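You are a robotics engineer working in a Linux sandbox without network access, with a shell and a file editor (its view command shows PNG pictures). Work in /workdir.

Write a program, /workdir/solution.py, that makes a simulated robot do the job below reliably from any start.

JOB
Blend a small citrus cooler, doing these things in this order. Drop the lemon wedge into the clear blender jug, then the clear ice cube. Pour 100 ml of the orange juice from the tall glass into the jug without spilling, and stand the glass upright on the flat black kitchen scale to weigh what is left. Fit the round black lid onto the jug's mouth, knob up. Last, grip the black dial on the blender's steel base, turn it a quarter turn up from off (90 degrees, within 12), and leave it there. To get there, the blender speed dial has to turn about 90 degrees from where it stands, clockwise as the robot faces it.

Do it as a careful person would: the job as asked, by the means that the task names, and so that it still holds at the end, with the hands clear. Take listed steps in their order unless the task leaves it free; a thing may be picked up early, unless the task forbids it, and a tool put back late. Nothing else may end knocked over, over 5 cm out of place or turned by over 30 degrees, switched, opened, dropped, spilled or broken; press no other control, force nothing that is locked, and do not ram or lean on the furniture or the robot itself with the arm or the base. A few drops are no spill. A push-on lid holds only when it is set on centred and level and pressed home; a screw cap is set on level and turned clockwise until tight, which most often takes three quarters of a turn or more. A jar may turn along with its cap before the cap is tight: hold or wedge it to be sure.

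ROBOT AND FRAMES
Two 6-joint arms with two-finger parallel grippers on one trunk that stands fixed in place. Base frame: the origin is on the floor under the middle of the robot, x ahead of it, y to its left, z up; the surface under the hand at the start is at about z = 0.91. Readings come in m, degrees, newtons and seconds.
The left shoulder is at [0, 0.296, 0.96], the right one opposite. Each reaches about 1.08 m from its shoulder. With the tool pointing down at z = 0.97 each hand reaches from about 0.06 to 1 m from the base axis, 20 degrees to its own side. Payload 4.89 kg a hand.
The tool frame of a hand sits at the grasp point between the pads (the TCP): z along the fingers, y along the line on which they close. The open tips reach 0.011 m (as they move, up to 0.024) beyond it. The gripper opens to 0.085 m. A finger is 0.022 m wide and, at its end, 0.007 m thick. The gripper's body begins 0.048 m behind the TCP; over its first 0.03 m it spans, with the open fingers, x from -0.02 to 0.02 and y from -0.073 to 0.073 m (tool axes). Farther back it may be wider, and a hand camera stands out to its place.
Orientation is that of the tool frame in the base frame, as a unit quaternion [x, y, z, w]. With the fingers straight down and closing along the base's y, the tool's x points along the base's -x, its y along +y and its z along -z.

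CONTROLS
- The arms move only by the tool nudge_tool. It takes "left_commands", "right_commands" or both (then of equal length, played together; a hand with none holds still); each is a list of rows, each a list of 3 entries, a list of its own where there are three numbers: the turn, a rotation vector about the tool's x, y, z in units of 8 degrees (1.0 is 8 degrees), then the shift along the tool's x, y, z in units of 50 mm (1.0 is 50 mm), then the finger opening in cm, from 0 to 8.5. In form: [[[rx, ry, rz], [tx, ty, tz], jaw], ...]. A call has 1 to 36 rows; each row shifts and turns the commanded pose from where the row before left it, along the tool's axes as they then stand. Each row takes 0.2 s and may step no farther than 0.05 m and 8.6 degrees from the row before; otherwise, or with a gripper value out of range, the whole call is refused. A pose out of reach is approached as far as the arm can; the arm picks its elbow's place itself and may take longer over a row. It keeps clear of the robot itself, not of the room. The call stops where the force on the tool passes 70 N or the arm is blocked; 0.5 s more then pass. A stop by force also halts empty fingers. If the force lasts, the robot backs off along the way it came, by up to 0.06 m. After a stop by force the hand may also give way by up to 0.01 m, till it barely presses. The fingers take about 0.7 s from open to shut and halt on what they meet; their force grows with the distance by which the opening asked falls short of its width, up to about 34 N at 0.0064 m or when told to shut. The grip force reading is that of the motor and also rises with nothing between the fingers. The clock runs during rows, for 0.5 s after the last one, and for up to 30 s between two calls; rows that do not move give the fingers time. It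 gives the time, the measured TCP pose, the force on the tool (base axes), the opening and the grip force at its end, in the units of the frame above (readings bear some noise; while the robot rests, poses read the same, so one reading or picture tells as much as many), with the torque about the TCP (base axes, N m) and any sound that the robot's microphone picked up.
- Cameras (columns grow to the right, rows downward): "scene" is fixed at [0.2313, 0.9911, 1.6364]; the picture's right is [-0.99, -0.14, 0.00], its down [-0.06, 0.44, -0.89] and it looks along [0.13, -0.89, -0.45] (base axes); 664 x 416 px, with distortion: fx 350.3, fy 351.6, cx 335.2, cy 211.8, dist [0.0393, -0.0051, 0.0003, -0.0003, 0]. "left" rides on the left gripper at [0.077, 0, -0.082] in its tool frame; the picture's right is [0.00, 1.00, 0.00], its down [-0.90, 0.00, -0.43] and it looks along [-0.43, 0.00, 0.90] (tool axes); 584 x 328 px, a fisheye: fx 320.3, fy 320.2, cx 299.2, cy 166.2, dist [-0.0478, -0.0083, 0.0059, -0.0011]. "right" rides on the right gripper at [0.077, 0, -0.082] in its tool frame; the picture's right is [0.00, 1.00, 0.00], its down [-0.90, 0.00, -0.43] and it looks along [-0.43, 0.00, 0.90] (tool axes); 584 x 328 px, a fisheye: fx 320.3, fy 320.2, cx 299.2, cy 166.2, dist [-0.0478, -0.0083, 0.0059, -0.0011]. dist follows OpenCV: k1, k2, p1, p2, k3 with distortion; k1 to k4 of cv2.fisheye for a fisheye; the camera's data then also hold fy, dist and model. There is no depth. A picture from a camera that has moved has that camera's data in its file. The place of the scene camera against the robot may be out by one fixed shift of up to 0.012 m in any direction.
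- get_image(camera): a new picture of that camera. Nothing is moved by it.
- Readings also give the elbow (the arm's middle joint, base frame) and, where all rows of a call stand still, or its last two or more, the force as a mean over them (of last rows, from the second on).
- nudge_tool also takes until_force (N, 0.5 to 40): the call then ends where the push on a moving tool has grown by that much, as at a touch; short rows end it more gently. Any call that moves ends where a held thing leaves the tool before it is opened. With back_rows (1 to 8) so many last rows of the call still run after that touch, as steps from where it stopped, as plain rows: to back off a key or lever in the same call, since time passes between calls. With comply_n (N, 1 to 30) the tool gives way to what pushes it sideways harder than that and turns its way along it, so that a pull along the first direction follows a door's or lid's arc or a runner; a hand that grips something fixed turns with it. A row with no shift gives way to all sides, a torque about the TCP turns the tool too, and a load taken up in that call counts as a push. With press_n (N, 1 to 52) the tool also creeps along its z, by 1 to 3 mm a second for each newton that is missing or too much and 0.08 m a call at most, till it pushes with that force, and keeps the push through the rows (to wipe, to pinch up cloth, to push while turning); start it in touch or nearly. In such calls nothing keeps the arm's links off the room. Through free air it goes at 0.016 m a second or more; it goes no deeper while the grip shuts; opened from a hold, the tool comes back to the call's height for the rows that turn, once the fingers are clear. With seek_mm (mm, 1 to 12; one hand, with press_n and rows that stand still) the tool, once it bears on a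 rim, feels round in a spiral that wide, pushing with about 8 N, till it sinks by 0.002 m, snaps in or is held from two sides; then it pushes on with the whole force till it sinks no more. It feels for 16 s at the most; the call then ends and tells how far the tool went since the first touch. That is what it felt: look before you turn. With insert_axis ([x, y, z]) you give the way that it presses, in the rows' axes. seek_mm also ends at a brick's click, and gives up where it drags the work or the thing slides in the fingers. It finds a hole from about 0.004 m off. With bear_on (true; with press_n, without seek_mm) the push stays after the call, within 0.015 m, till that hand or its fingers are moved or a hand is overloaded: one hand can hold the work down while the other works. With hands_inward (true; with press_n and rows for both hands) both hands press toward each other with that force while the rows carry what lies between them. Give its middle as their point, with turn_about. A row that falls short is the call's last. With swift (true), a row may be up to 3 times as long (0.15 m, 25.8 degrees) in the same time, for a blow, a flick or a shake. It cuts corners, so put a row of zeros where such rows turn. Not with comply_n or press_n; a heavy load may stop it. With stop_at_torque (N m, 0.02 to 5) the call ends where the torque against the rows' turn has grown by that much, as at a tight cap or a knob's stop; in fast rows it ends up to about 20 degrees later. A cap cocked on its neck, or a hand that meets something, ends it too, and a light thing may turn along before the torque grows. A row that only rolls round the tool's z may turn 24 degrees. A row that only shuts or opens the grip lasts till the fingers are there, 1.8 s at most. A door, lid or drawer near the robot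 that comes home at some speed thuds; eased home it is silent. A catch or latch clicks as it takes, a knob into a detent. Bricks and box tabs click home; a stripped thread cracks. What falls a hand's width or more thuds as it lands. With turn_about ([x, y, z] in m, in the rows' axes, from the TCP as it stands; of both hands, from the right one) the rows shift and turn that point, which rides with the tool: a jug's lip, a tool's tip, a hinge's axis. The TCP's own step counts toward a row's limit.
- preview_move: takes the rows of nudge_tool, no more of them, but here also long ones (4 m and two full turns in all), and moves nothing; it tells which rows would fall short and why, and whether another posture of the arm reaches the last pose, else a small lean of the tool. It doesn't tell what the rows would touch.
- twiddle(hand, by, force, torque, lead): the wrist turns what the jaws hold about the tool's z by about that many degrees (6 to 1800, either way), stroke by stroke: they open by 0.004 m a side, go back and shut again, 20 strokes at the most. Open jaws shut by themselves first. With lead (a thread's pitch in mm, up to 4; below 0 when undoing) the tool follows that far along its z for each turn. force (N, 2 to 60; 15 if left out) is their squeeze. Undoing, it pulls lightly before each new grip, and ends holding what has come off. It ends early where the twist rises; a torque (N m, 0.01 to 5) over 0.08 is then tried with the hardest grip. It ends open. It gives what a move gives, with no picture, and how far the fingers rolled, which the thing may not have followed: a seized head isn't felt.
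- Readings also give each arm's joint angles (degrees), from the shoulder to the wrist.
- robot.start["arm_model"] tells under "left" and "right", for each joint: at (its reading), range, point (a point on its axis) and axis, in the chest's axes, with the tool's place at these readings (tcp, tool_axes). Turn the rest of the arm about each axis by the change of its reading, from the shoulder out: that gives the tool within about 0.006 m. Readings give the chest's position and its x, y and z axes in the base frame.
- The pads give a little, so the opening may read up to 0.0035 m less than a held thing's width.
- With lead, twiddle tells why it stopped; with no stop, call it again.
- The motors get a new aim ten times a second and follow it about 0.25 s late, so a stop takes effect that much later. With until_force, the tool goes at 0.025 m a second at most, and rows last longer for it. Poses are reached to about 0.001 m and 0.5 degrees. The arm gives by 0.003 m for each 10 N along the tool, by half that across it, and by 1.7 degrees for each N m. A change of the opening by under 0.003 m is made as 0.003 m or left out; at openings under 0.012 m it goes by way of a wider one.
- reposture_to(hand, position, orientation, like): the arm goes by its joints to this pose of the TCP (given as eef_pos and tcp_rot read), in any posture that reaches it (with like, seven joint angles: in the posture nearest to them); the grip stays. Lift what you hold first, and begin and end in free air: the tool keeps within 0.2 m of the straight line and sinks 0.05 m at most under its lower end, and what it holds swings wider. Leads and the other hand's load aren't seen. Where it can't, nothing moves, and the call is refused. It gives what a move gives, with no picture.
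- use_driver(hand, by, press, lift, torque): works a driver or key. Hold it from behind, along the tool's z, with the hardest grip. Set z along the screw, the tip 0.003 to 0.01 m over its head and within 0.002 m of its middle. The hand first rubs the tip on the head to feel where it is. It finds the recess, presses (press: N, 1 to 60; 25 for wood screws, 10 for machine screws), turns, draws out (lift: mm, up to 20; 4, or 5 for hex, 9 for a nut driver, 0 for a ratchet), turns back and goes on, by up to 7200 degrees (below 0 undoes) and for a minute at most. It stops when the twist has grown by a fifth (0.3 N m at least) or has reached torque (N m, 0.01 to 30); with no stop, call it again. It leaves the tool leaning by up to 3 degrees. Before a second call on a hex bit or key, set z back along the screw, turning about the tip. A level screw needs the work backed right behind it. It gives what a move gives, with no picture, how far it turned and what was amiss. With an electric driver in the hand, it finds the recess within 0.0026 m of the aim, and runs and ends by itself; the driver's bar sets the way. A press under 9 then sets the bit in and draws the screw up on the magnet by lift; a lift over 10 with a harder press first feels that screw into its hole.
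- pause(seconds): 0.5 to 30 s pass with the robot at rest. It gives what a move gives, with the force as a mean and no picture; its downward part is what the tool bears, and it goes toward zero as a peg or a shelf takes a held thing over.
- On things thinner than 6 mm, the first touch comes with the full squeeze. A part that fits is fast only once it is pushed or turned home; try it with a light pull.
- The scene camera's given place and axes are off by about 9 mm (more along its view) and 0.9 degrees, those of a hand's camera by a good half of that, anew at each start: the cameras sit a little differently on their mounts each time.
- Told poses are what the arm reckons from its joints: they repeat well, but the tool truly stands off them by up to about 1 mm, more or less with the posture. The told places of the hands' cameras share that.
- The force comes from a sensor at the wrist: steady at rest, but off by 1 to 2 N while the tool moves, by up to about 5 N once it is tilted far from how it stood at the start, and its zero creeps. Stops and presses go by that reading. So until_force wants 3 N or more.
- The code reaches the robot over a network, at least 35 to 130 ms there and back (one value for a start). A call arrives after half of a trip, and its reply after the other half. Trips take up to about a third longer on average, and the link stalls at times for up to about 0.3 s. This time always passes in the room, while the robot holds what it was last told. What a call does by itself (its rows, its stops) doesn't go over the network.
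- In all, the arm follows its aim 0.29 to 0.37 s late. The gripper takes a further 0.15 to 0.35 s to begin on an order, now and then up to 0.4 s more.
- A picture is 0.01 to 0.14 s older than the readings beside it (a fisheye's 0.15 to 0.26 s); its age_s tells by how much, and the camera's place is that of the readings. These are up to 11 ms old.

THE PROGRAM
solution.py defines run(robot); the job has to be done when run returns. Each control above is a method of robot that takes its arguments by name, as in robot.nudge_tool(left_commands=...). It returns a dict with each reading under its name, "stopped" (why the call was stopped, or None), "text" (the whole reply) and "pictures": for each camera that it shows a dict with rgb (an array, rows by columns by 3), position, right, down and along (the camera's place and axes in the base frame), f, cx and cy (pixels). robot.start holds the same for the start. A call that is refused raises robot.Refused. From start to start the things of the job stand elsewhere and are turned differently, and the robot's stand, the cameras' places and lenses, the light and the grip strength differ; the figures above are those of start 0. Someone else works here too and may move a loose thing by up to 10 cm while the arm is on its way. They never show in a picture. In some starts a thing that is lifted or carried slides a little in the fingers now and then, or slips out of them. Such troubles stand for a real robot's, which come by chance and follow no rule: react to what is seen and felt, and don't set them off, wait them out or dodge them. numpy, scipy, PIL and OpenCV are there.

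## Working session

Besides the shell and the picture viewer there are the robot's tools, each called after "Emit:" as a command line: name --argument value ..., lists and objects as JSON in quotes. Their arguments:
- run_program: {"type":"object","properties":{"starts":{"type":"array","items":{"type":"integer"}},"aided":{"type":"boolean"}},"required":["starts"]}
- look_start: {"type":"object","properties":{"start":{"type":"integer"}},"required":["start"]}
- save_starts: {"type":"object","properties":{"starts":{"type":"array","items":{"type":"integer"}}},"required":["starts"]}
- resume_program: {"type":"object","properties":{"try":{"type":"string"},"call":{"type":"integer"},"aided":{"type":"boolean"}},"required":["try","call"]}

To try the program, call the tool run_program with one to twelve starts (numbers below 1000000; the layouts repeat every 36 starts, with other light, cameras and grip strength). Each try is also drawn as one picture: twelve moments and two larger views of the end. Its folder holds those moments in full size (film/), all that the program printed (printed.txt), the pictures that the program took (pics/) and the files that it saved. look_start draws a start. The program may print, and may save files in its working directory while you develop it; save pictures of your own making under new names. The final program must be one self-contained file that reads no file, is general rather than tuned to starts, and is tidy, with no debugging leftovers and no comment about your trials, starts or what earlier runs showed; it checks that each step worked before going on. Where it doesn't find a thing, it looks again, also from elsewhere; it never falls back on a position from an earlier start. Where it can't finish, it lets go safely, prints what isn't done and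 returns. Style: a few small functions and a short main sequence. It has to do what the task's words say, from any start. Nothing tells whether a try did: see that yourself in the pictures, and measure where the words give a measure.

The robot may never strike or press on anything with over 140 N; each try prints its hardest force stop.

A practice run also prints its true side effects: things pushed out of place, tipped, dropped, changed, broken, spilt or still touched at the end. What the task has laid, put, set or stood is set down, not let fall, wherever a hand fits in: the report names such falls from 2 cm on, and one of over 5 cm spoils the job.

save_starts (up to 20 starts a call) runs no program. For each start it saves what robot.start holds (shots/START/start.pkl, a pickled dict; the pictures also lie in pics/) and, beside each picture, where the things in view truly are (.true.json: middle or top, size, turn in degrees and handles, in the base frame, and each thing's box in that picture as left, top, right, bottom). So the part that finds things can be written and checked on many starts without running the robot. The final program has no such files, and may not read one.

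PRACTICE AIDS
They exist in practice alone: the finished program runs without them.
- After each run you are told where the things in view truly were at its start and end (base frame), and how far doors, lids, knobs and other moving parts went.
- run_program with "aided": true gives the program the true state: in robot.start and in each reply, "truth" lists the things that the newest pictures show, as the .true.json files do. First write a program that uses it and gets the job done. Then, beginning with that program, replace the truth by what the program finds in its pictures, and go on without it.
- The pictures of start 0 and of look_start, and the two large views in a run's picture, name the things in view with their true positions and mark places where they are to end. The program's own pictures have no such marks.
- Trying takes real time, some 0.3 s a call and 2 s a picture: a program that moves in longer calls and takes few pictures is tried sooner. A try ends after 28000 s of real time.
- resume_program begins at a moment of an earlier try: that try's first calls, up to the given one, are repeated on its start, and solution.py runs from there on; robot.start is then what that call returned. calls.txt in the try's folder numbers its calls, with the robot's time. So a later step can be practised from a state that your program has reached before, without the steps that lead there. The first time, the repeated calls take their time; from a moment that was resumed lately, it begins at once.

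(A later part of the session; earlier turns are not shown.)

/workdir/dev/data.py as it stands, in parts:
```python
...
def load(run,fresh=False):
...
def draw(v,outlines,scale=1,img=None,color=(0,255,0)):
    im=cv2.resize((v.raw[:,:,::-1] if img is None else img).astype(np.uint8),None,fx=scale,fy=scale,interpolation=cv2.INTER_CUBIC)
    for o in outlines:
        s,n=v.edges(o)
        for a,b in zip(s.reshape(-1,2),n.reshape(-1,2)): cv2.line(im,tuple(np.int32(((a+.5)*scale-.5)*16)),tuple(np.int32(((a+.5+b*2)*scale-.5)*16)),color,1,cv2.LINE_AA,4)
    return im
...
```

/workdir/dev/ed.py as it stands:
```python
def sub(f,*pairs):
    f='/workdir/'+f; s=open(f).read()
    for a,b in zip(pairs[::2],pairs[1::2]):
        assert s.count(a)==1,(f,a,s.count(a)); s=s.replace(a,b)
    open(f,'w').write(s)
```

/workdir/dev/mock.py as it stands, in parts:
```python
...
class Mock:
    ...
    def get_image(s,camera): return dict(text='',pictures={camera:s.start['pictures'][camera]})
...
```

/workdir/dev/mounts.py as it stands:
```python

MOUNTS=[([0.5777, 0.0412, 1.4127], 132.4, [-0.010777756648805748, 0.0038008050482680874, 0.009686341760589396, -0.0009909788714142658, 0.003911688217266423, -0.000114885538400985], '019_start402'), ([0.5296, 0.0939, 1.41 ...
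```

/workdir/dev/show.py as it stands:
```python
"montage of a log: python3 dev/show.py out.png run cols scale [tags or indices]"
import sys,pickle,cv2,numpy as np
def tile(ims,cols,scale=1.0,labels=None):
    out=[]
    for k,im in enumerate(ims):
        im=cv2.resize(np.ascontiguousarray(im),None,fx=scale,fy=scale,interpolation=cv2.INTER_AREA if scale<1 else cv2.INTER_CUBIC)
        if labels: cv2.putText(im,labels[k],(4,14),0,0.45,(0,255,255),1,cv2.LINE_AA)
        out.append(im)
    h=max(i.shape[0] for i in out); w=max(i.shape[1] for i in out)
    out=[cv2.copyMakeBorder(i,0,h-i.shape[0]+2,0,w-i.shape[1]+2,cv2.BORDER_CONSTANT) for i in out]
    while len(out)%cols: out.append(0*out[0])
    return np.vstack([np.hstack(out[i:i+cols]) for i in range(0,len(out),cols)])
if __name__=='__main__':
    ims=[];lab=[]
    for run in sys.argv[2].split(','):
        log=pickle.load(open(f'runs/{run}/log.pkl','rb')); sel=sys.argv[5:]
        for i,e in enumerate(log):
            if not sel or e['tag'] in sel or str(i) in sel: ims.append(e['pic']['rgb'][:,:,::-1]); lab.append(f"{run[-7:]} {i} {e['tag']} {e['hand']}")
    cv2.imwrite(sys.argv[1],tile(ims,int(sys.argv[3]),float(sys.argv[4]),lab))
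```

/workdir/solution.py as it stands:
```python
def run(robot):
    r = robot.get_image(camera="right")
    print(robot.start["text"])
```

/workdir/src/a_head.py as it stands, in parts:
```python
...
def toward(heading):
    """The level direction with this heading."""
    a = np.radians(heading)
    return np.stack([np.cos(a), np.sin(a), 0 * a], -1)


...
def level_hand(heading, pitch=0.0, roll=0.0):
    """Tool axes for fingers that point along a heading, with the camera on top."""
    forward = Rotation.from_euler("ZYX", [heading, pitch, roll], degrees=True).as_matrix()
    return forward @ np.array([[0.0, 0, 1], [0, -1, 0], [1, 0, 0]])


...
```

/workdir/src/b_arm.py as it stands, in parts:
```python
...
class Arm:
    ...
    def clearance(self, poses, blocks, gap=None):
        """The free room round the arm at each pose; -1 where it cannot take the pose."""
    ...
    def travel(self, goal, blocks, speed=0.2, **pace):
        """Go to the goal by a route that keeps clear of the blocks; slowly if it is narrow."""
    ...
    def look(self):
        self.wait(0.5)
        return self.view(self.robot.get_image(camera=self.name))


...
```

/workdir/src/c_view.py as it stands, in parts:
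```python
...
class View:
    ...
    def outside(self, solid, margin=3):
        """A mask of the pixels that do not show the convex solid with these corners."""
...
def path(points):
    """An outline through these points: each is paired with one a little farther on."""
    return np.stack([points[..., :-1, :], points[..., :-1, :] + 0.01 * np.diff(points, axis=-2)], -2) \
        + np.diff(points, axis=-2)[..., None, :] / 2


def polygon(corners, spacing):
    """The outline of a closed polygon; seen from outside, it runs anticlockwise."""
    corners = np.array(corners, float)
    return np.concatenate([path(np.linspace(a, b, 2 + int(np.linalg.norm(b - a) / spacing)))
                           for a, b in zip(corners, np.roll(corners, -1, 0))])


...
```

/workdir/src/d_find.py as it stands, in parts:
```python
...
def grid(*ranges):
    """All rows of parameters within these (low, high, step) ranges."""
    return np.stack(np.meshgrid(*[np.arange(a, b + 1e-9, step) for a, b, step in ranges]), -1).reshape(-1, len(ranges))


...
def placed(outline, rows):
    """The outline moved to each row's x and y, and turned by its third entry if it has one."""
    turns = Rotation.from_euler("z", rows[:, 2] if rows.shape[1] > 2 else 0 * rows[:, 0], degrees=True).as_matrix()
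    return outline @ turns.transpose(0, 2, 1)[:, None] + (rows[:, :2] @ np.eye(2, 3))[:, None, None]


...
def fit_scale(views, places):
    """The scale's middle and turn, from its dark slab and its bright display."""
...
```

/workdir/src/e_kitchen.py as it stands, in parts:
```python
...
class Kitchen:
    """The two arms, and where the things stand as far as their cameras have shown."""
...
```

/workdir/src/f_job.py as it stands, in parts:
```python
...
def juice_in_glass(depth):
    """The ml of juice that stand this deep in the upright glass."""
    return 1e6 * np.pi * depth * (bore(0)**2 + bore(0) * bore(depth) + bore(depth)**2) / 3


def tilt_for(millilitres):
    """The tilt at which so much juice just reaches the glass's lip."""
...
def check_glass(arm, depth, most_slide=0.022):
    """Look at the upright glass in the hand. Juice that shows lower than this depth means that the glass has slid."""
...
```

```bash
cd /workdir/runs; for r in 017_* 018_* 019_*; do echo "$r: $(grep fit_depth $r/dev.txt | awk '{printf "%.4f(%s) ", $4,$5}') | $(cat $r/printed.txt | tr '\n' ' ' | cut -c1-330)"; done; grep -n -i "slid\|slip\|left the" 0*/dev.txt | cut -c1-260 | head -30
```

```text
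017_start396: 0.0808(0.64) 0.0454(0.51)  | 93 ml of juice are in the jug. The job is done. 
017_start397: 0.0806(0.59) 0.0450(0.57)  | 92 ml of juice are in the jug. The job is done. 
017_start398: 0.0792(0.63) 0.0366(0.59)  | 97 ml of juice are in the jug. The job is done. 
017_start400: 0.0812(0.55) 0.0452(0.51)  | 92 ml of juice are in the jug. Trouble: the fingers met something beside the lid's knob. The job is done. 
017_start403: 0.0382(0.57) 0.0968(0.11)  | Trouble: the juice does not show in the hand. 92 ml of juice are in the jug. Trouble: the lid did not meet the jug. Trouble: the lid did not meet the jug. Trouble: the lid did not meet the jug. Trouble: the left hand did not get where it was sent (stopped in row 5 (left hand): the held thing left the tool; the commanded pose is 
017_start404: 0.0808(0.58) 0.0464(0.46)  | 90 ml of juice are in the jug. The job is done. 
017_start407: 0.0546(0.65) 0.0170(0.58)  | 94 ml of juice are in the jug. Trouble: the lid did not meet the jug. Trouble: the lid did not meet the jug. Trouble: the lid did not meet the jug. Trouble: the lid did not meet the jug. Not done: fit the lid; turn the dial. 
017_start409:  | Trouble: there is no clear way for the right hand. Trouble: there is no clear way for the right hand. Trouble: there is no clear way for the right hand. Trouble: the lemon is not where it seemed to be. Not done: drop the lemon wedge into the jug; drop the ice cube into the jug; pour the juice and stand the glass on the scale; fi
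018_start403:  | start 121.7 [ 0.403 -0.145  0.98 ] grip 0.07 tilt 0 0.0611 22.5 [-1.6, 1.3, 1.7] None 0.02 123.0 [ 0.402 -0.145  1.   ] grip 0.0901 tilt 0 0.0614 0.5 [-1.4, 0.5, 0.1] None 0.04 124.3 [ 0.403 -0.145  1.019] grip 0.0911 tilt 0 0.0625 23.2 [-1.6, 1.0, -3.3] None 0.06 125.6 [ 0.402 -0.145  1.041] grip 0.0906 tilt 0 0.0625 23.1 [-1.8
019_start399: 0.0800(0.77) 0.0802(0.62) 0.0448(0.55)  | 90 ml of juice are in the jug. The job is done. 
019_start402: 0.0802(0.7) 0.0804(0.59) 0.0412(0.61)  | 102 ml of juice are in the jug. The job is done. 
019_start403: 0.0804(0.74) 0.0806(0.6) 0.0468(0.53)  | 89 ml of juice are in the jug. The job is done. 
019_start406: 0.0806(0.71) 0.0806(0.58) 0.0448(0.53)  | 94 ml of juice are in the jug. Trouble: the fingers met something beside the lid's knob. The job is done. 
019_start407: 0.0804(0.72) 0.0806(0.62) 0.0440(0.59)  | 94 ml of juice are in the jug. The job is done. 
019_start408: 0.0800(0.69) 0.0800(0.58) 0.0438(0.58)  | 97 ml of juice are in the jug. The job is done. 
019_start409: 0.0808(0.7) 0.0800(0.59) 0.0446(0.59)  | Trouble: the lemon has been moved. 97 ml of juice are in the jug. The job is done. 
019_start429: 0.0810(0.74) 0.0814(0.57) 0.0438(0.54)  | 98 ml of juice are in the jug. The job is done. 
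017_start403/dev.txt:180:351 414  > left {} [0.4993, 0.288, 1.0369] 0.0396 [-0.9, 0.2, -0.1] ['stopped in row 5 (left hand): the held thing left the tool; the commanded pose is now the measured one']
017_start403/dev.txt:181:351 414 PRINT Trouble: the left hand did not get where it was sent (stopped in row 5 (left hand): the held thing left the tool; the commanded pose is now the measured one).grep: 018_start403/dev.txt: No such file or directory
```

```bash
cd /workdir/runs; grep -h -A1 "pic.*fit_lid_on_jug/has_moved\|pic.*fit_lid_on_jug$" 01[2-9]*/dev.txt | grep "fit_lid " | cut -d' ' -f5- | tr -s ' ' | paste - - | cut -c1-170; echo; grep -h -A1 "pic.*stand_on_scale" 019*/dev.txt | grep "fit_\(scale\|juice\)" | tr -s ' '| paste - -; cat ../dev/ed.py; cat ../dev/smoke.py
```

```text
 fit_lid 1 [0.4851 0.3269] 0.83 err [ 0.1 -0.1]	 fit_lid 1 [0.4583 0.3198] 0.82 err [ 0.3 -0.2]
 fit_lid 1 [0.55 0.3858] 0.83 err [-1. -0.2]	 fit_lid 1 [0.3726 0.3562] 0.9 err [-0.4 0.2]
 fit_lid 1 [0.4257 0.3624] 0.83 err [-0.3 0.4]	 fit_lid 1 [0.4891 0.3943] 0.86 err [0.1 0.3]
 fit_lid 1 [0.4176 0.1385] 0.75 err [-0.4 -0.5]	 fit_lid 1 [0.5429 0.4252] 0.64 err [-2.1 -0.8]
 fit_lid 1 [0.5461 0.4269] 0.84 err [ 0.1 -0.1]	 fit_lid 1 [0.5007 0.2878] 0.85 err [0.7 0.8]
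 fit_lid 1 [0.5001 0.2863] 0.85 err [0.1 0.3]	 fit_lid 1 [0.5009 0.2872] 0.86 err [-0.1 0.2]
 fit_lid 1 [0.4999 0.2881] 0.85 err [-0.1 0.1]	 fit_lid 1 [0.382 0.2701] 0.85 err [-1. 0.1]
 fit_lid 1 [0.4799 0.2504] 0.72 err [-0.1 0.4]	 fit_lid 1 [0.4806 0.2503] 0.72 err [0.6 1.3]
 fit_lid 1 [0.481 0.2503] 0.73 err [ 0. -0.7]	 fit_lid 1 [0.4806 0.2504] 0.73 err [-0.4 -0.6]
 fit_lid 1 [0.5097 0.2461] 0.88 err [ 0.7 -0.9]	 fit_lid 1 [0.481 0.1499] 0.73 err [ 1. -0.1]
 fit_lid 1 [0.5003 0.2872] 0.85 err [0.3 0.2]	 fit_lid 1 [0.5138 0.3286] 0.6 err [-2.2 -1.4]
 fit_lid 1 [0.517 0.3296] 0.84 err [ 0. -0.4]	 fit_lid 1 [0.4799 0.2501] 0.74 err [-0.1 0.1]
 fit_lid 1 [0.4315 0.3811] 0.8 err [-1.5 0.1]	 fit_lid 1 [0.3728 0.356 ] 0.89 err [-0.2 0. ]
 fit_lid 1 [0.3933 0.2996] 0.86 err [ 0.3 -0.4]	

133 154 fit_scale 1 [ 0.6304 -0.3014 0.9375] 0.43 	146 169 fit_juice 1 [ 0.6447 -0.3004 0.0465] 0.56 err [-2.3 1.6]
130 160 fit_scale 1 [ 0.5609 -0.3024 1.875 ] 0.19 	143 174 fit_juice 1 [ 0.5976 -0.2999 0.0405] 0.59 err [-1.4 3.1]
127 158 fit_scale 1 [ 0.5851 -0.2568 -1.6875] 0.3 	140 173 fit_juice 1 [ 0.5981 -0.2544 0.0478] 0.54 err [-1.9 -2.4]
133 153 fit_scale 1 [ 0.6346 -0.2543 0.75 ] 0.22 	146 168 fit_juice 1 [ 0.6454 -0.2484 0.0447] 0.57 err [-2.6 1.6]
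138 167 fit_scale 1 [ 0.558 -0.2024 3. ] 0.18 	151 182 fit_juice 1 [ 0.5945 -0.2004 0.045 ] 0.52 err [-1.5 2.6]
126 150 fit_scale 1 [ 0.5053 -0.2512 0.5625] 0.2 	136 169 fit_juice 1 [ 0.5462 -0.2515 0.043 ] 0.5 err [-2.8 1.5]
165 197 fit_scale 1 [ 0.533 -0.2022 -0.1875] 0.35 	175 216 fit_juice 1 [ 0.5487 -0.2071 0.0432] 0.53 err [-2.3 -2.1]
130 163 fit_scale 1 [ 0.53 -0.2549 -1.5 ] 0.43 	143 179 fit_juice 1 [ 0.5477 -0.2502 0.0435] 0.54 err [-2.3 1.8]
def sub(f,*pairs):
    f='/workdir/'+f; s=open(f).read()
    for a,b in zip(pairs[::2],pairs[1::2]):
        assert s.count(a)==1,(f,a,s.count(a)); s=s.replace(a,b)
    open(f,'w').write(s)
"whole job on the mock, with the finders replaced by the truth"
import sys,time
exec(open('data.py').read())
import mock
exec(open('h1.py').read()) if 'dev' in sys.argv else None
def smoke(n):
    r=mock.Mock(n); T=r.T; B=np.array(T['blender speed dial']['pivot'][:2])+[0.081,0]
    TR=dict(blender=B,scale=np.r_[B+[-0.022,-0.32],0],lid=np.array(T['blender lid']['centre'][:2]),glass=np.r_[T['tall glass']['centre'][:2],0.0805],
        lemon=lemon_truth(T['lemon wedge']),ice=np.r_[T['ice cube']['centre'][:2],T['ice cube'].get('yaw',0)])
    g=globals(); gone=set(); state=dict(d=[0.0805,0.0805,0.041],p=[0,90])
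    def sight(self,name,views,reach=None):
        if name in('lemon','ice') and name not in self.places and name in gone: return False
        gone.add(name); self.places[name]=TR[name]; return True
    Kitchen.sight=sight; Arm.view=lambda s,r:None
    g['fit_depth']=lambda *a:(state['d'].pop(0),0.6); g['fit_pointer']=lambda *a:(state['p'].pop(0),0.7)
    g['fit_juice']=lambda v,pl,b:(np.r_[pl.mean(0),0.041],0.6); g['fit_lid']=lambda v,pl,b:(pl.mean(0),0.7)
    feel=Arm.feel
    def f(s,goal,force,speed=0.025):
        touch=speed<0.02
        feel(s,Pose(goal.p-0.01*unit(goal.p-s.pose.p)*touch*.8,goal.R),force,speed); return touch
    Arm.feel=f; t=time.time(); print('start',n,end=' ')
    run(r); print('   sim',round(r.st['t']),'cpu',round(time.time()-t),flush=True); Arm.feel=feel
for n in sys.argv[1:]:
    if n.isdigit(): smoke(int(n))
```

```bash
cd /workdir; grep -n "check_glass" runs/019_start402/dev.txt runs/019_start429/dev.txt runs/019_start408/dev.txt; cat > dev/r6.py <<'E'


import pickle
def run(robot):
    robot.start['pictures']={c:robot.get_image(camera=c)['pictures'][c] for c in ('left','right')}
    k=Kitchen(robot); a=k.right; a.opening=0; a.taken_at=a.pose; log=[]
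    p0=a.pose; jug=(p0.p+p0.R@[0.08,GLASS_RADIUS,0])[:2]
    key=min(MOUNTS,key=lambda m:np.linalg.norm(np.subtract(m[0],p0.p))); a.mounts=[np.array(key[2])]*5; print(key[3])
    k.places=dict(blender=jug,scale=np.r_[jug+[-0.022,-0.32],0]); check_glass(a,0,1)
    blocks=k.blocks()
    for dist,h,head,off in [(0.3,0.3,-40,38),(0.3,0.24,-40,38),(0.34,0.24,-45,36),(0.3,0.18,-40,38),(0.34,0.18,-45,36),(0.26,0.24,-40,42),(0.28,0.13,-40,40)]:
        pose=Pose(k.pan-dist*toward(head)+h*UP,level_hand(head+off))
        print(dist,h,head,off,'room',a.clearance([pose],blocks),end=' ')
        try: a.travel(pose,blocks,speed=0.12,spin=25)
        except NoWay as e: print(e); continue
        v=a.look(); pl=jug+[-0.022,-0.32]+grid((-0.12,0.12,0.006),(-0.12,0.12,0.006))
        r=fit_scale([v],pl); 
        v.free*=v.outside(np.vstack([a.pose.p+GLASS_RADIUS*toward(np.arange(0,360,30))+z*UP for z in(-0.07,0.08)]))
        r2=fit_scale([v],pl); print((r[0][:2]-jug-[-0.022,-0.32]).round(3),round(r[1],2),(r2[0][:2]-jug-[-0.022,-0.32]).round(3),round(r2[1],2))
E
cat src/*.py dev/mounts.py dev/r6.py > solution.py
```

```text
runs/019_start402/dev.txt:68:106 121 pic 16 right check_glass
runs/019_start402/dev.txt:72:114 132 pic 17 right check_glass
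runs/019_start402/dev.txt:75:123 152 pic 18 right check_glass
runs/019_start429/dev.txt:69:108 126 pic 16 right check_glass
runs/019_start429/dev.txt:72:114 136 pic 17 right check_glass
runs/019_start429/dev.txt:75:123 155 pic 18 right check_glass
runs/019_start408/dev.txt:67:104 114 pic 16 right check_glass
runs/019_start408/dev.txt:70:110 123 pic 17 right check_glass
runs/019_start408/dev.txt:73:119 142 pic 18 right check_glass
```

Emit:
resume_program --try "019_start402" --call 114

```text
start 402: the program ran to its end; ended at 161 s after 40 calls; force stops 0; side effects: highball is still touched; picture: runs/027_start402/film.png
truly, at the start (base frame, m): lemon wedge middle [0.442, -0.07, 0.918]; blender jug middle [0.6, -0.005, 1.163], turned -90.0 degrees; ice cube middle [0.501, 0.289, 0.922], turned -150.0 degrees; tall glass middle [0.576, -0.156, 0.985], turned 152.0 degrees; kitchen scale pan top [0.596, -0.3, 0.928], turned -90.0 degrees; blender lid middle [0.48, 0.15, 0.929], turned -90.0 degrees; blender speed dial middle [0.507, 0.02, 0.995], turned to 0.0 degrees (shut 0.0, open 120.0)
truly, at the end (base frame, m): lemon wedge middle [0.577, 0.013, 1.095]; blender jug middle [0.6, -0.005, 1.163], turned -90.0 degrees; ice cube middle [0.634, 0.015, 1.099], turned -10.0 degrees; tall glass middle [0.384, -0.121, 1.063], turned 152.0 degrees; kitchen scale pan top [0.596, -0.3, 0.928], turned -90.0 degrees; blender lid middle [0.48, 0.15, 0.929], turned -90.0 degrees; blender speed dial middle [0.507, 0.02, 0.995], turned to 0.0 degrees (shut 0.0, open 120.0); blender middle [0.6, 0.02, 0.985], turned -90.0 degrees; kitchen scale tare button middle [0.492, -0.355, 0.929], slid to -0.0 (shut 0.0, open 0.002); kitchen scale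 middle [0.578, -0.3, 0.919], turned -90.0 degrees
truly, parts that move: blender speed dial turns from 0 (shut) to 120 (open) degrees: 0 at the start, 0 to 0 on the way, 0 at the end; kitchen scale tare button slides from 0 (shut) to 2 (open) mm: -0 at the start, -0 to -0 on the way, -0 at the end
019_start402
0.3 0.3 -40 38 room [0.12979212] [ 0.127 -0.098] 0.08 [ 0.127 -0.098] 0.08
0.3 0.24 -40 38 room [0.14614217] [ 0.1   -0.088] 0.08 [ 0.1   -0.088] 0.08
0.34 0.24 -45 36 room [0.12597154] [ 0.071 -0.084] 0.1 [ 0.071 -0.084] 0.1
0.3 0.18 -40 38 room [0.091] [-0.    -0.001] 0.18 [-0.    -0.001] 0.18
0.34 0.18 -45 36 room [0.091] [ 0.001 -0.   ] 0.39 [ 0.001 -0.001] 0.4
0.26 0.24 -40 42 room [0.13452494] [ 0.125 -0.094] 0.08 [ 0.125 -0.094] 0.08
0.28 0.13 -40 40 room [0.041] [ 0.003 -0.   ] 0.2 [-0.017 -0.001] 0.21
```

Emit:
resume_program --try "019_start408" --call 110

```text
start 408: the program ran to its end; ended at 152 s after 30 calls; force stops 0; side effects: highball is still touched; picture: runs/028_start408/film.png
truly, at the start (base frame, m): lemon wedge middle [0.346, -0.103, 0.918]; blender jug middle [0.55, 0.045, 1.163], turned -90.0 degrees; ice cube middle [0.384, 0.057, 0.922], turned -139.0 degrees; tall glass middle [0.472, -0.11, 0.985], turned 115.0 degrees; kitchen scale pan top [0.546, -0.25, 0.928], turned -90.0 degrees; blender lid middle [0.433, 0.381, 0.929], turned -63.0 degrees; blender speed dial middle [0.457, 0.07, 0.995], turned to 0.0 degrees (shut 0.0, open 120.0); kitchen scale tare button middle [0.442, -0.305, 0.929], slid to -0.0 (shut 0.0, open 0.002); kitchen scale middle [0.528, -0.25, 0.919], turned -90.0 degrees; blender drive middle [0.55, 0.07, 1.056], turned to 0.0 degrees (shut 0.0, open 180.0); blender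 middle [0.55, 0.07, 0.985], turned -90.0 degrees
truly, at the end (base frame, m): lemon wedge middle [0.539, 0.099, 1.095]; blender jug middle [0.55, 0.045, 1.163], turned -90.0 degrees; ice cube middle [0.584, 0.065, 1.099], turned 78.0 degrees; tall glass middle [0.334, -0.069, 1.058], turned 111.0 degrees; kitchen scale pan top [0.546, -0.25, 0.928], turned -90.0 degrees; blender lid middle [0.433, 0.381, 0.929], turned -63.0 degrees; blender speed dial middle [0.457, 0.07, 0.995], turned to 0.0 degrees (shut 0.0, open 120.0); blender middle [0.55, 0.07, 0.985], turned -90.0 degrees; kitchen scale tare button middle [0.442, -0.305, 0.929], slid to -0.0 (shut 0.0, open 0.002); kitchen scale middle [0.528, -0.25, 0.919], turned -90.0 degrees; kettle lid middle [0.669, 0.485, 1.125], turned to -0.0 degrees (shut 0.0, open 82.0)
truly, parts that move: blender speed dial turns from 0 (shut) to 120 (open) degrees: 0 at the start, 0 to 0 on the way, 0 at the end; kitchen scale tare button slides from 0 (shut) to 2 (open) mm: -0 at the start, -0 to -0 on the way, -0 at the end; blender drive turns from 0 (shut) to 180 (open) degrees: 0 at the start, 0 to 0 on the way, 0 at the end; kettle lid turns from 0 (shut) to 82 (open) degrees: -0 at the start, -0 to -0 on the way, -0 at the end
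019_start408
0.3 0.3 -40 38 room [0.08839486] [ 0.161 -0.097] 0.09 [ 0.161 -0.097] 0.09
0.3 0.24 -40 38 room [0.08839486] [ 0.133 -0.093] 0.12 [ 0.134 -0.094] 0.12
0.34 0.24 -45 36 room [-1.] there is no clear way for the right hand
0.3 0.18 -40 38 room [0.08839486] [ 0. -0.] 0.13 [ 0. -0.] 0.13
0.34 0.18 -45 36 room [-1.] there is no clear way for the right hand
0.26 0.24 -40 42 room [0.13242927] [ 0.139 -0.088] 0.1 [ 0.139 -0.088] 0.1
0.28 0.13 -40 40 room [0.041] [ 0.002 -0.001] 0.23 [-0.    -0.082] 0.18
```

```bash
cd /workdir/dev; python3 - <<'E'
import glob,cv2
from show import tile
fs=sorted(glob.glob('../runs/027*/pics/*_right.png'))[-7:]+sorted(glob.glob('../runs/028*/pics/*_right.png'))[-5:]
cv2.imwrite('v.png',tile([cv2.imread(f) for f in fs],3,0.75,[f[8:] for f in fs]))
E
```

```text
(no output)
```

View /workdir/dev/v.png

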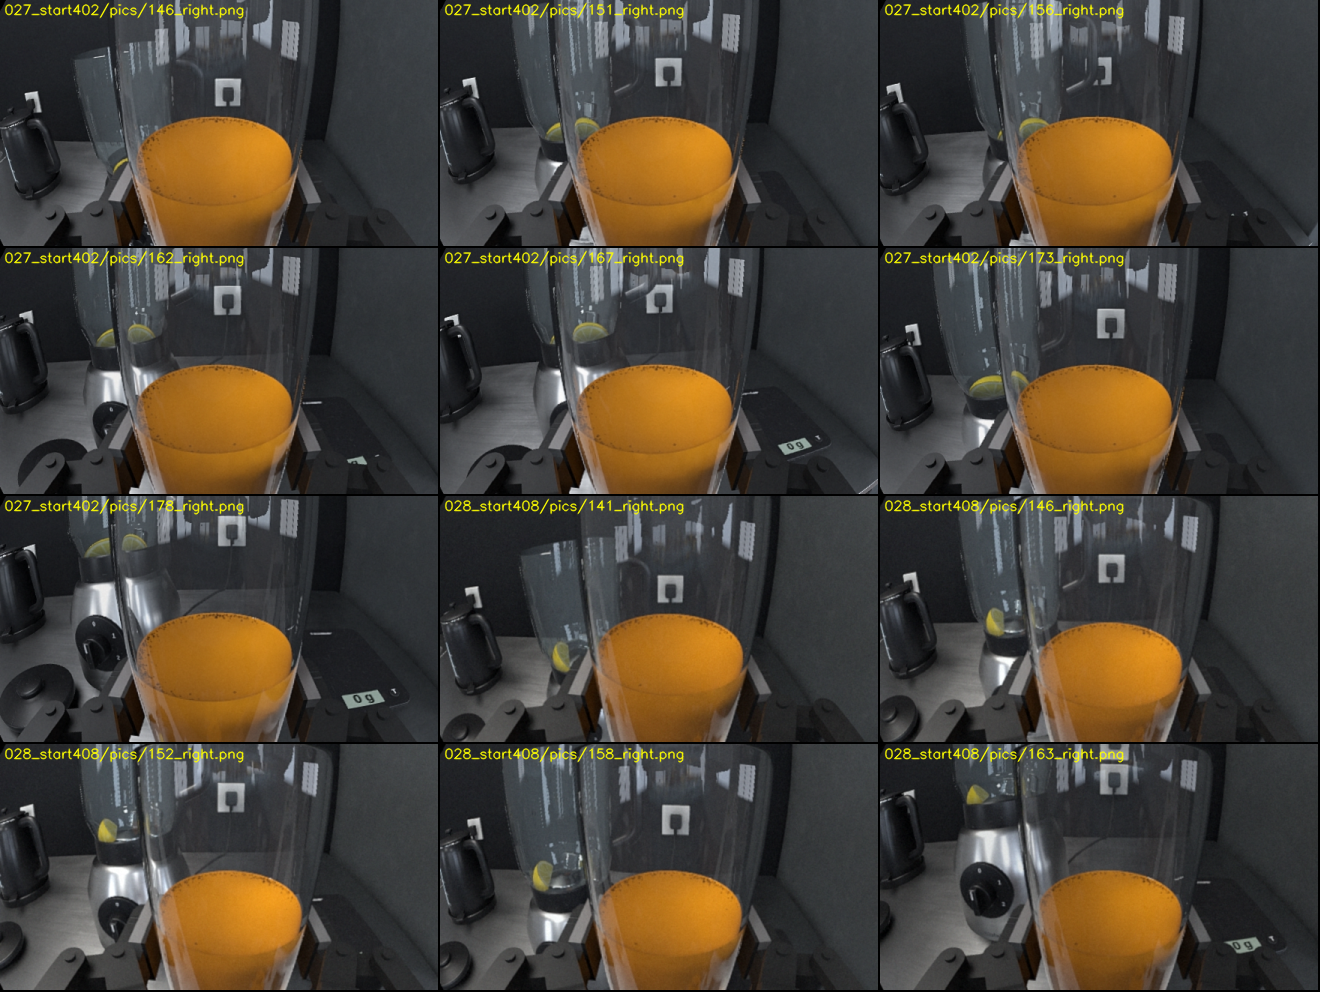

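```bash
cd /workdir/dev; python3 - <<'E'
exec(open('data.py').read())
ims=[]
for run in ['019_start%d'%n for n in (399,402,403,406,407,408)]:
    for v in load(run):
        if v.tag=='stand_on_scale' and v.gap<0.07:
            im=v.raw[:,:,::-1].astype(float)*1.5; im[...,2]+=60*(1-v.free)
            r,s=fit_scale([v],v.B[:2]+[-0.022,-0.32]+grid((-0.12,0.12,0.006),(-0.12,0.12,0.006)))
            slab = polygon([(x * 0.109, y * 0.084, PAN_TOP - 0.003) for x, y in ((1, 1), (-1, 1), (-1, -1), (1, -1))], 0.022)
            display = polygon([(x * 0.0126 - 0.0856, y * 0.0304, PAN_TOP) for x, y in ((1, 1), (1, -1), (-1, -1), (-1, 1))], 0.007)
            ims.append(draw(v,[placed(np.r_[slab,display],r[None])[0]],2,np.clip(im,0,255))[200:,600:]); print(run,r[:2]-v.B[:2]-[-0.022,-0.32],r[2],s)
cv2.imwrite('v.png',tile(ims,3,0.85,['']*len(ims)))
E
```

```text
019_start399 [ 0.0025 -0.0022] 0.9375 0.42690948
019_start402 [ 0.0028 -0.0037] 1.3125 0.1896043
019_start403 [ 0.0075 -0.007 ] -1.6875 0.30151537
019_start406 [ 0.0055 -0.0035] 0.5625 0.23093043
019_start407 [-0.0202 -0.0017] 3.0 0.18151508
019_start408 [-0.021  -0.0025] 0.375 0.20164081
```

View /workdir/dev/v.png

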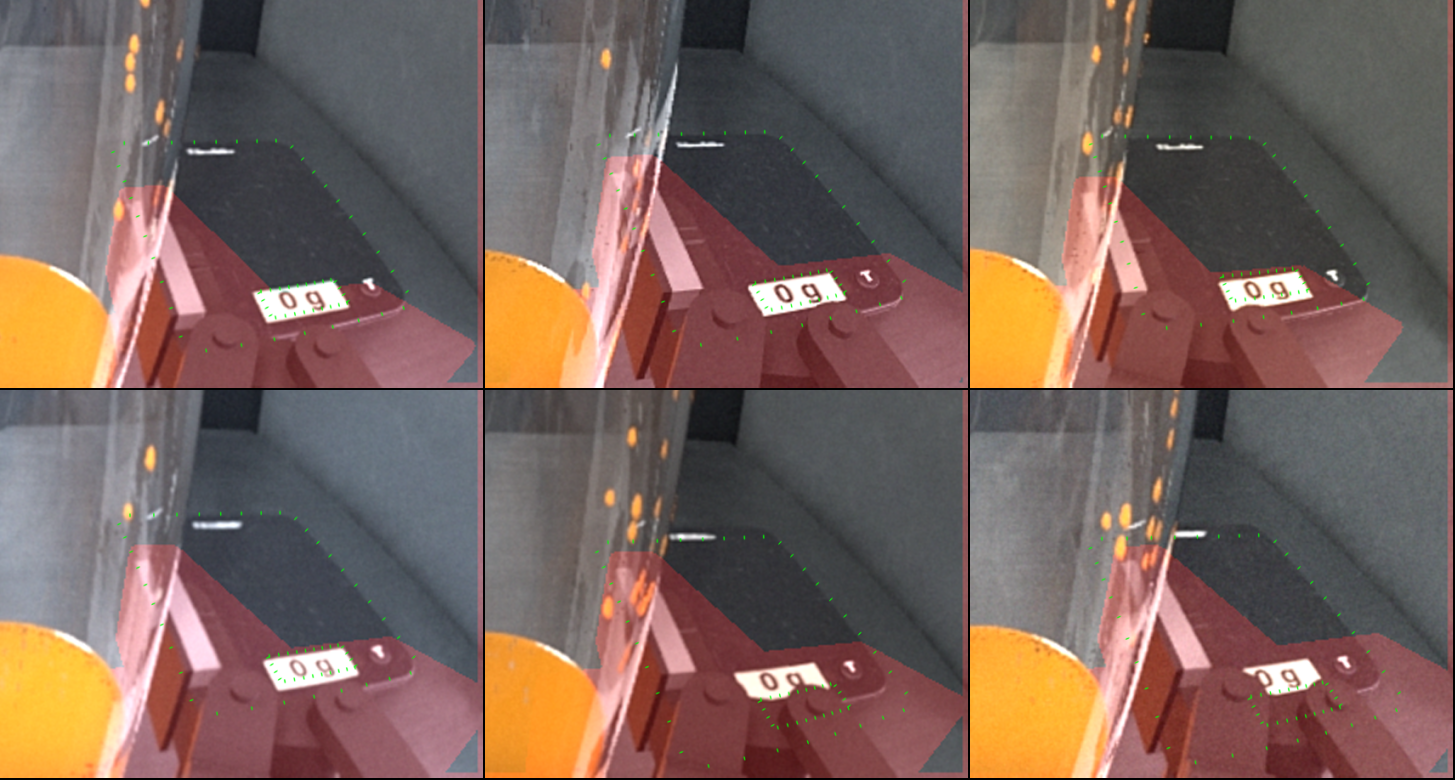

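```bash
cd /workdir; python3 - <<'E'
import sys; sys.path.insert(0,'dev')
from ed import sub
sub('dev/r6.py',"for dist,h,head,off in [(0.3,0.3,-40,38),(0.3,0.24,-40,38),(0.34,0.24,-45,36),(0.3,0.18,-40,38),(0.34,0.18,-45,36),(0.26,0.24,-40,42),(0.28,0.13,-40,40)]:",
"for dist,h,head,off,pitch in [(0.28,0.13,-40,40,10),(0.28,0.13,-40,38,15),(0.3,0.13,-45,38,12),(0.24,0.13,-40,40,15)]:","level_hand(head+off)","level_hand(head+off,pitch)")
E
cat src/*.py dev/mounts.py dev/r6.py > solution.py
```

```text
(no output)
```

Emit:
resume_program --try "019_start402" --call 114

```text
start 402: the program ran to its end; ended at 153 s after 27 calls; force stops 0; side effects: highball is still touched; picture: runs/029_start402/film.png
truly, at the start (base frame, m): lemon wedge middle [0.442, -0.07, 0.918]; blender jug middle [0.6, -0.005, 1.163], turned -90.0 degrees; ice cube middle [0.501, 0.289, 0.922], turned -150.0 degrees; tall glass middle [0.576, -0.156, 0.985], turned 152.0 degrees; kitchen scale pan top [0.596, -0.3, 0.928], turned -90.0 degrees; blender lid middle [0.48, 0.15, 0.929], turned -90.0 degrees; blender speed dial middle [0.507, 0.02, 0.995], turned to 0.0 degrees (shut 0.0, open 120.0)
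truly, at the end (base frame, m): lemon wedge middle [0.577, 0.013, 1.095]; blender jug middle [0.6, -0.005, 1.163], turned -90.0 degrees; ice cube middle [0.634, 0.015, 1.099], turned -10.0 degrees; tall glass middle [0.416, -0.147, 1.062], turned 151.0 degrees; kitchen scale pan top [0.596, -0.3, 0.928], turned -90.0 degrees; blender lid middle [0.48, 0.15, 0.929], turned -90.0 degrees; blender speed dial middle [0.507, 0.02, 0.995], turned to 0.0 degrees (shut 0.0, open 120.0); kitchen scale tare button middle [0.492, -0.355, 0.929], slid to -0.0 (shut 0.0, open 0.002); blender middle [0.6, 0.02, 0.985], turned -90.0 degrees; kitchen scale middle [0.578, -0.3, 0.919], turned -90.0 degrees; blender cord middle [0.83, -0.08, 0.949]
truly, parts that move: blender speed dial turns from 0 (shut) to 120 (open) degrees: 0 at the start, 0 to 0 on the way, 0 at the end; kitchen scale tare button slides from 0 (shut) to 2 (open) mm: -0 at the start, -0 to -0 on the way, -0 at the end
019_start402
0.28 0.13 -40 40 room [0.04206346] [0.    0.003] 0.53 [ 0.001 -0.   ] 0.68
0.28 0.13 -40 38 room [0.04338519] [0.001 0.006] 0.54 [0.001 0.002] 0.68
0.3 0.13 -45 38 room [0.04252967] [0.001 0.003] 0.58 [0.001 0.002] 0.67
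0.24 0.13 -40 40 room [0.04338519] [0.    0.001] 0.43 [-0.     0.001] 0.51
```

Emit:
resume_program --try "019_start408" --call 110

```text
start 408: the program ran to its end; ended at 142 s after 25 calls; force stops 0; side effects: highball is still touched; picture: runs/030_start408/film.png
truly, at the start (base frame, m): lemon wedge middle [0.346, -0.103, 0.918]; blender jug middle [0.55, 0.045, 1.163], turned -90.0 degrees; ice cube middle [0.384, 0.057, 0.922], turned -139.0 degrees; tall glass middle [0.472, -0.11, 0.985], turned 115.0 degrees; kitchen scale pan top [0.546, -0.25, 0.928], turned -90.0 degrees; blender lid middle [0.433, 0.381, 0.929], turned -63.0 degrees; blender speed dial middle [0.457, 0.07, 0.995], turned to 0.0 degrees (shut 0.0, open 120.0); kitchen scale tare button middle [0.442, -0.305, 0.929], slid to -0.0 (shut 0.0, open 0.002); kitchen scale middle [0.528, -0.25, 0.919], turned -90.0 degrees; blender drive middle [0.55, 0.07, 1.056], turned to 0.0 degrees (shut 0.0, open 180.0); blender middle [0.55, 0.07, 0.985], turned -90.0 degrees
truly, at the end (base frame, m): lemon wedge middle [0.539, 0.099, 1.095]; blender jug middle [0.55, 0.045, 1.163], turned -90.0 degrees; ice cube middle [0.584, 0.065, 1.099], turned 78.0 degrees; tall glass middle [0.366, -0.095, 1.062], turned 115.0 degrees; kitchen scale pan top [0.546, -0.25, 0.928], turned -90.0 degrees; blender lid middle [0.433, 0.381, 0.929], turned -63.0 degrees; blender speed dial middle [0.457, 0.07, 0.995], turned to 0.0 degrees (shut 0.0, open 120.0); kitchen scale tare button middle [0.442, -0.305, 0.929], slid to -0.0 (shut 0.0, open 0.002); blender middle [0.55, 0.07, 0.985], turned -90.0 degrees; kitchen scale middle [0.528, -0.25, 0.919], turned -90.0 degrees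; kettle lid middle [0.669, 0.485, 1.125], turned to -0.0 degrees (shut 0.0, open 82.0); blender cord middle [0.78, -0.03, 0.949]
truly, parts that move: blender speed dial turns from 0 (shut) to 120 (open) degrees: 0 at the start, 0 to 0 on the way, 0 at the end; kitchen scale tare button slides from 0 (shut) to 2 (open) mm: -0 at the start, -0 to -0 on the way, -0 at the end; blender drive turns from 0 (shut) to 180 (open) degrees: 0 at the start, 0 to 0 on the way, 0 at the end; kettle lid turns from 0 (shut) to 82 (open) degrees: -0 at the start, -0 to -0 on the way, -0 at the end
019_start408
0.28 0.13 -40 40 room [0.04206346] [ 0.001 -0.002] 0.51 [ 0.001 -0.001] 0.65
0.28 0.13 -40 38 room [0.04338519] [0.001 0.001] 0.55 [0.    0.004] 0.66
0.3 0.13 -45 38 room [0.04252967] [-0.     0.005] 0.52 [0.001 0.003] 0.65
0.24 0.13 -40 40 room [0.04338519] [ 0.001 -0.001] 0.36 [ 0.001 -0.001] 0.4
```

```bash
cd /workdir/dev; python3 - <<'E'
exec(open('data.py').read())
old=tilt_for(juice_in_glass(0.0805)-100-29.5); print('old',old,juice_in_glass(0.0805))
bore=lambda h:0.0276+0.03*h
V=juice_in_glass(0.0805); print(V,[ (d,round(V-juice_in_glass(d),1),round((499-g)/1.045,1)) for d,g in((0.0394,382),(0.0412,387),(0.044,395),(0.0448,397),(0.0468,405))])
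for c in (29.5,31,32,33,34,35,36): print(c,tilt_for(V-100-c))
print([tilt_for(V-100+x) for x in (0,7,14,21,50)])
E
```

```text
old 76.95318890808663 201.34467485717587
209.99606967565146 [(0.0394, 111.6, 112.0), (0.0412, 106.9, 107.2), (0.044, 99.6, 99.5), (0.0448, 97.5, 97.6), (0.0468, 92.2, 90.0)]
29.5 76.11370120622637
31 76.27668446009169
32 76.38533996266857
33 76.49399546524543
34 76.60400549705624
35 76.7140947616111
36 76.82418402616597
[np.float64(73.01668594486331), np.float64(72.30212955520021), np.float64(71.59124552183982), np.float64(70.88259300956595), np.float64(67.9204854402982)]
```

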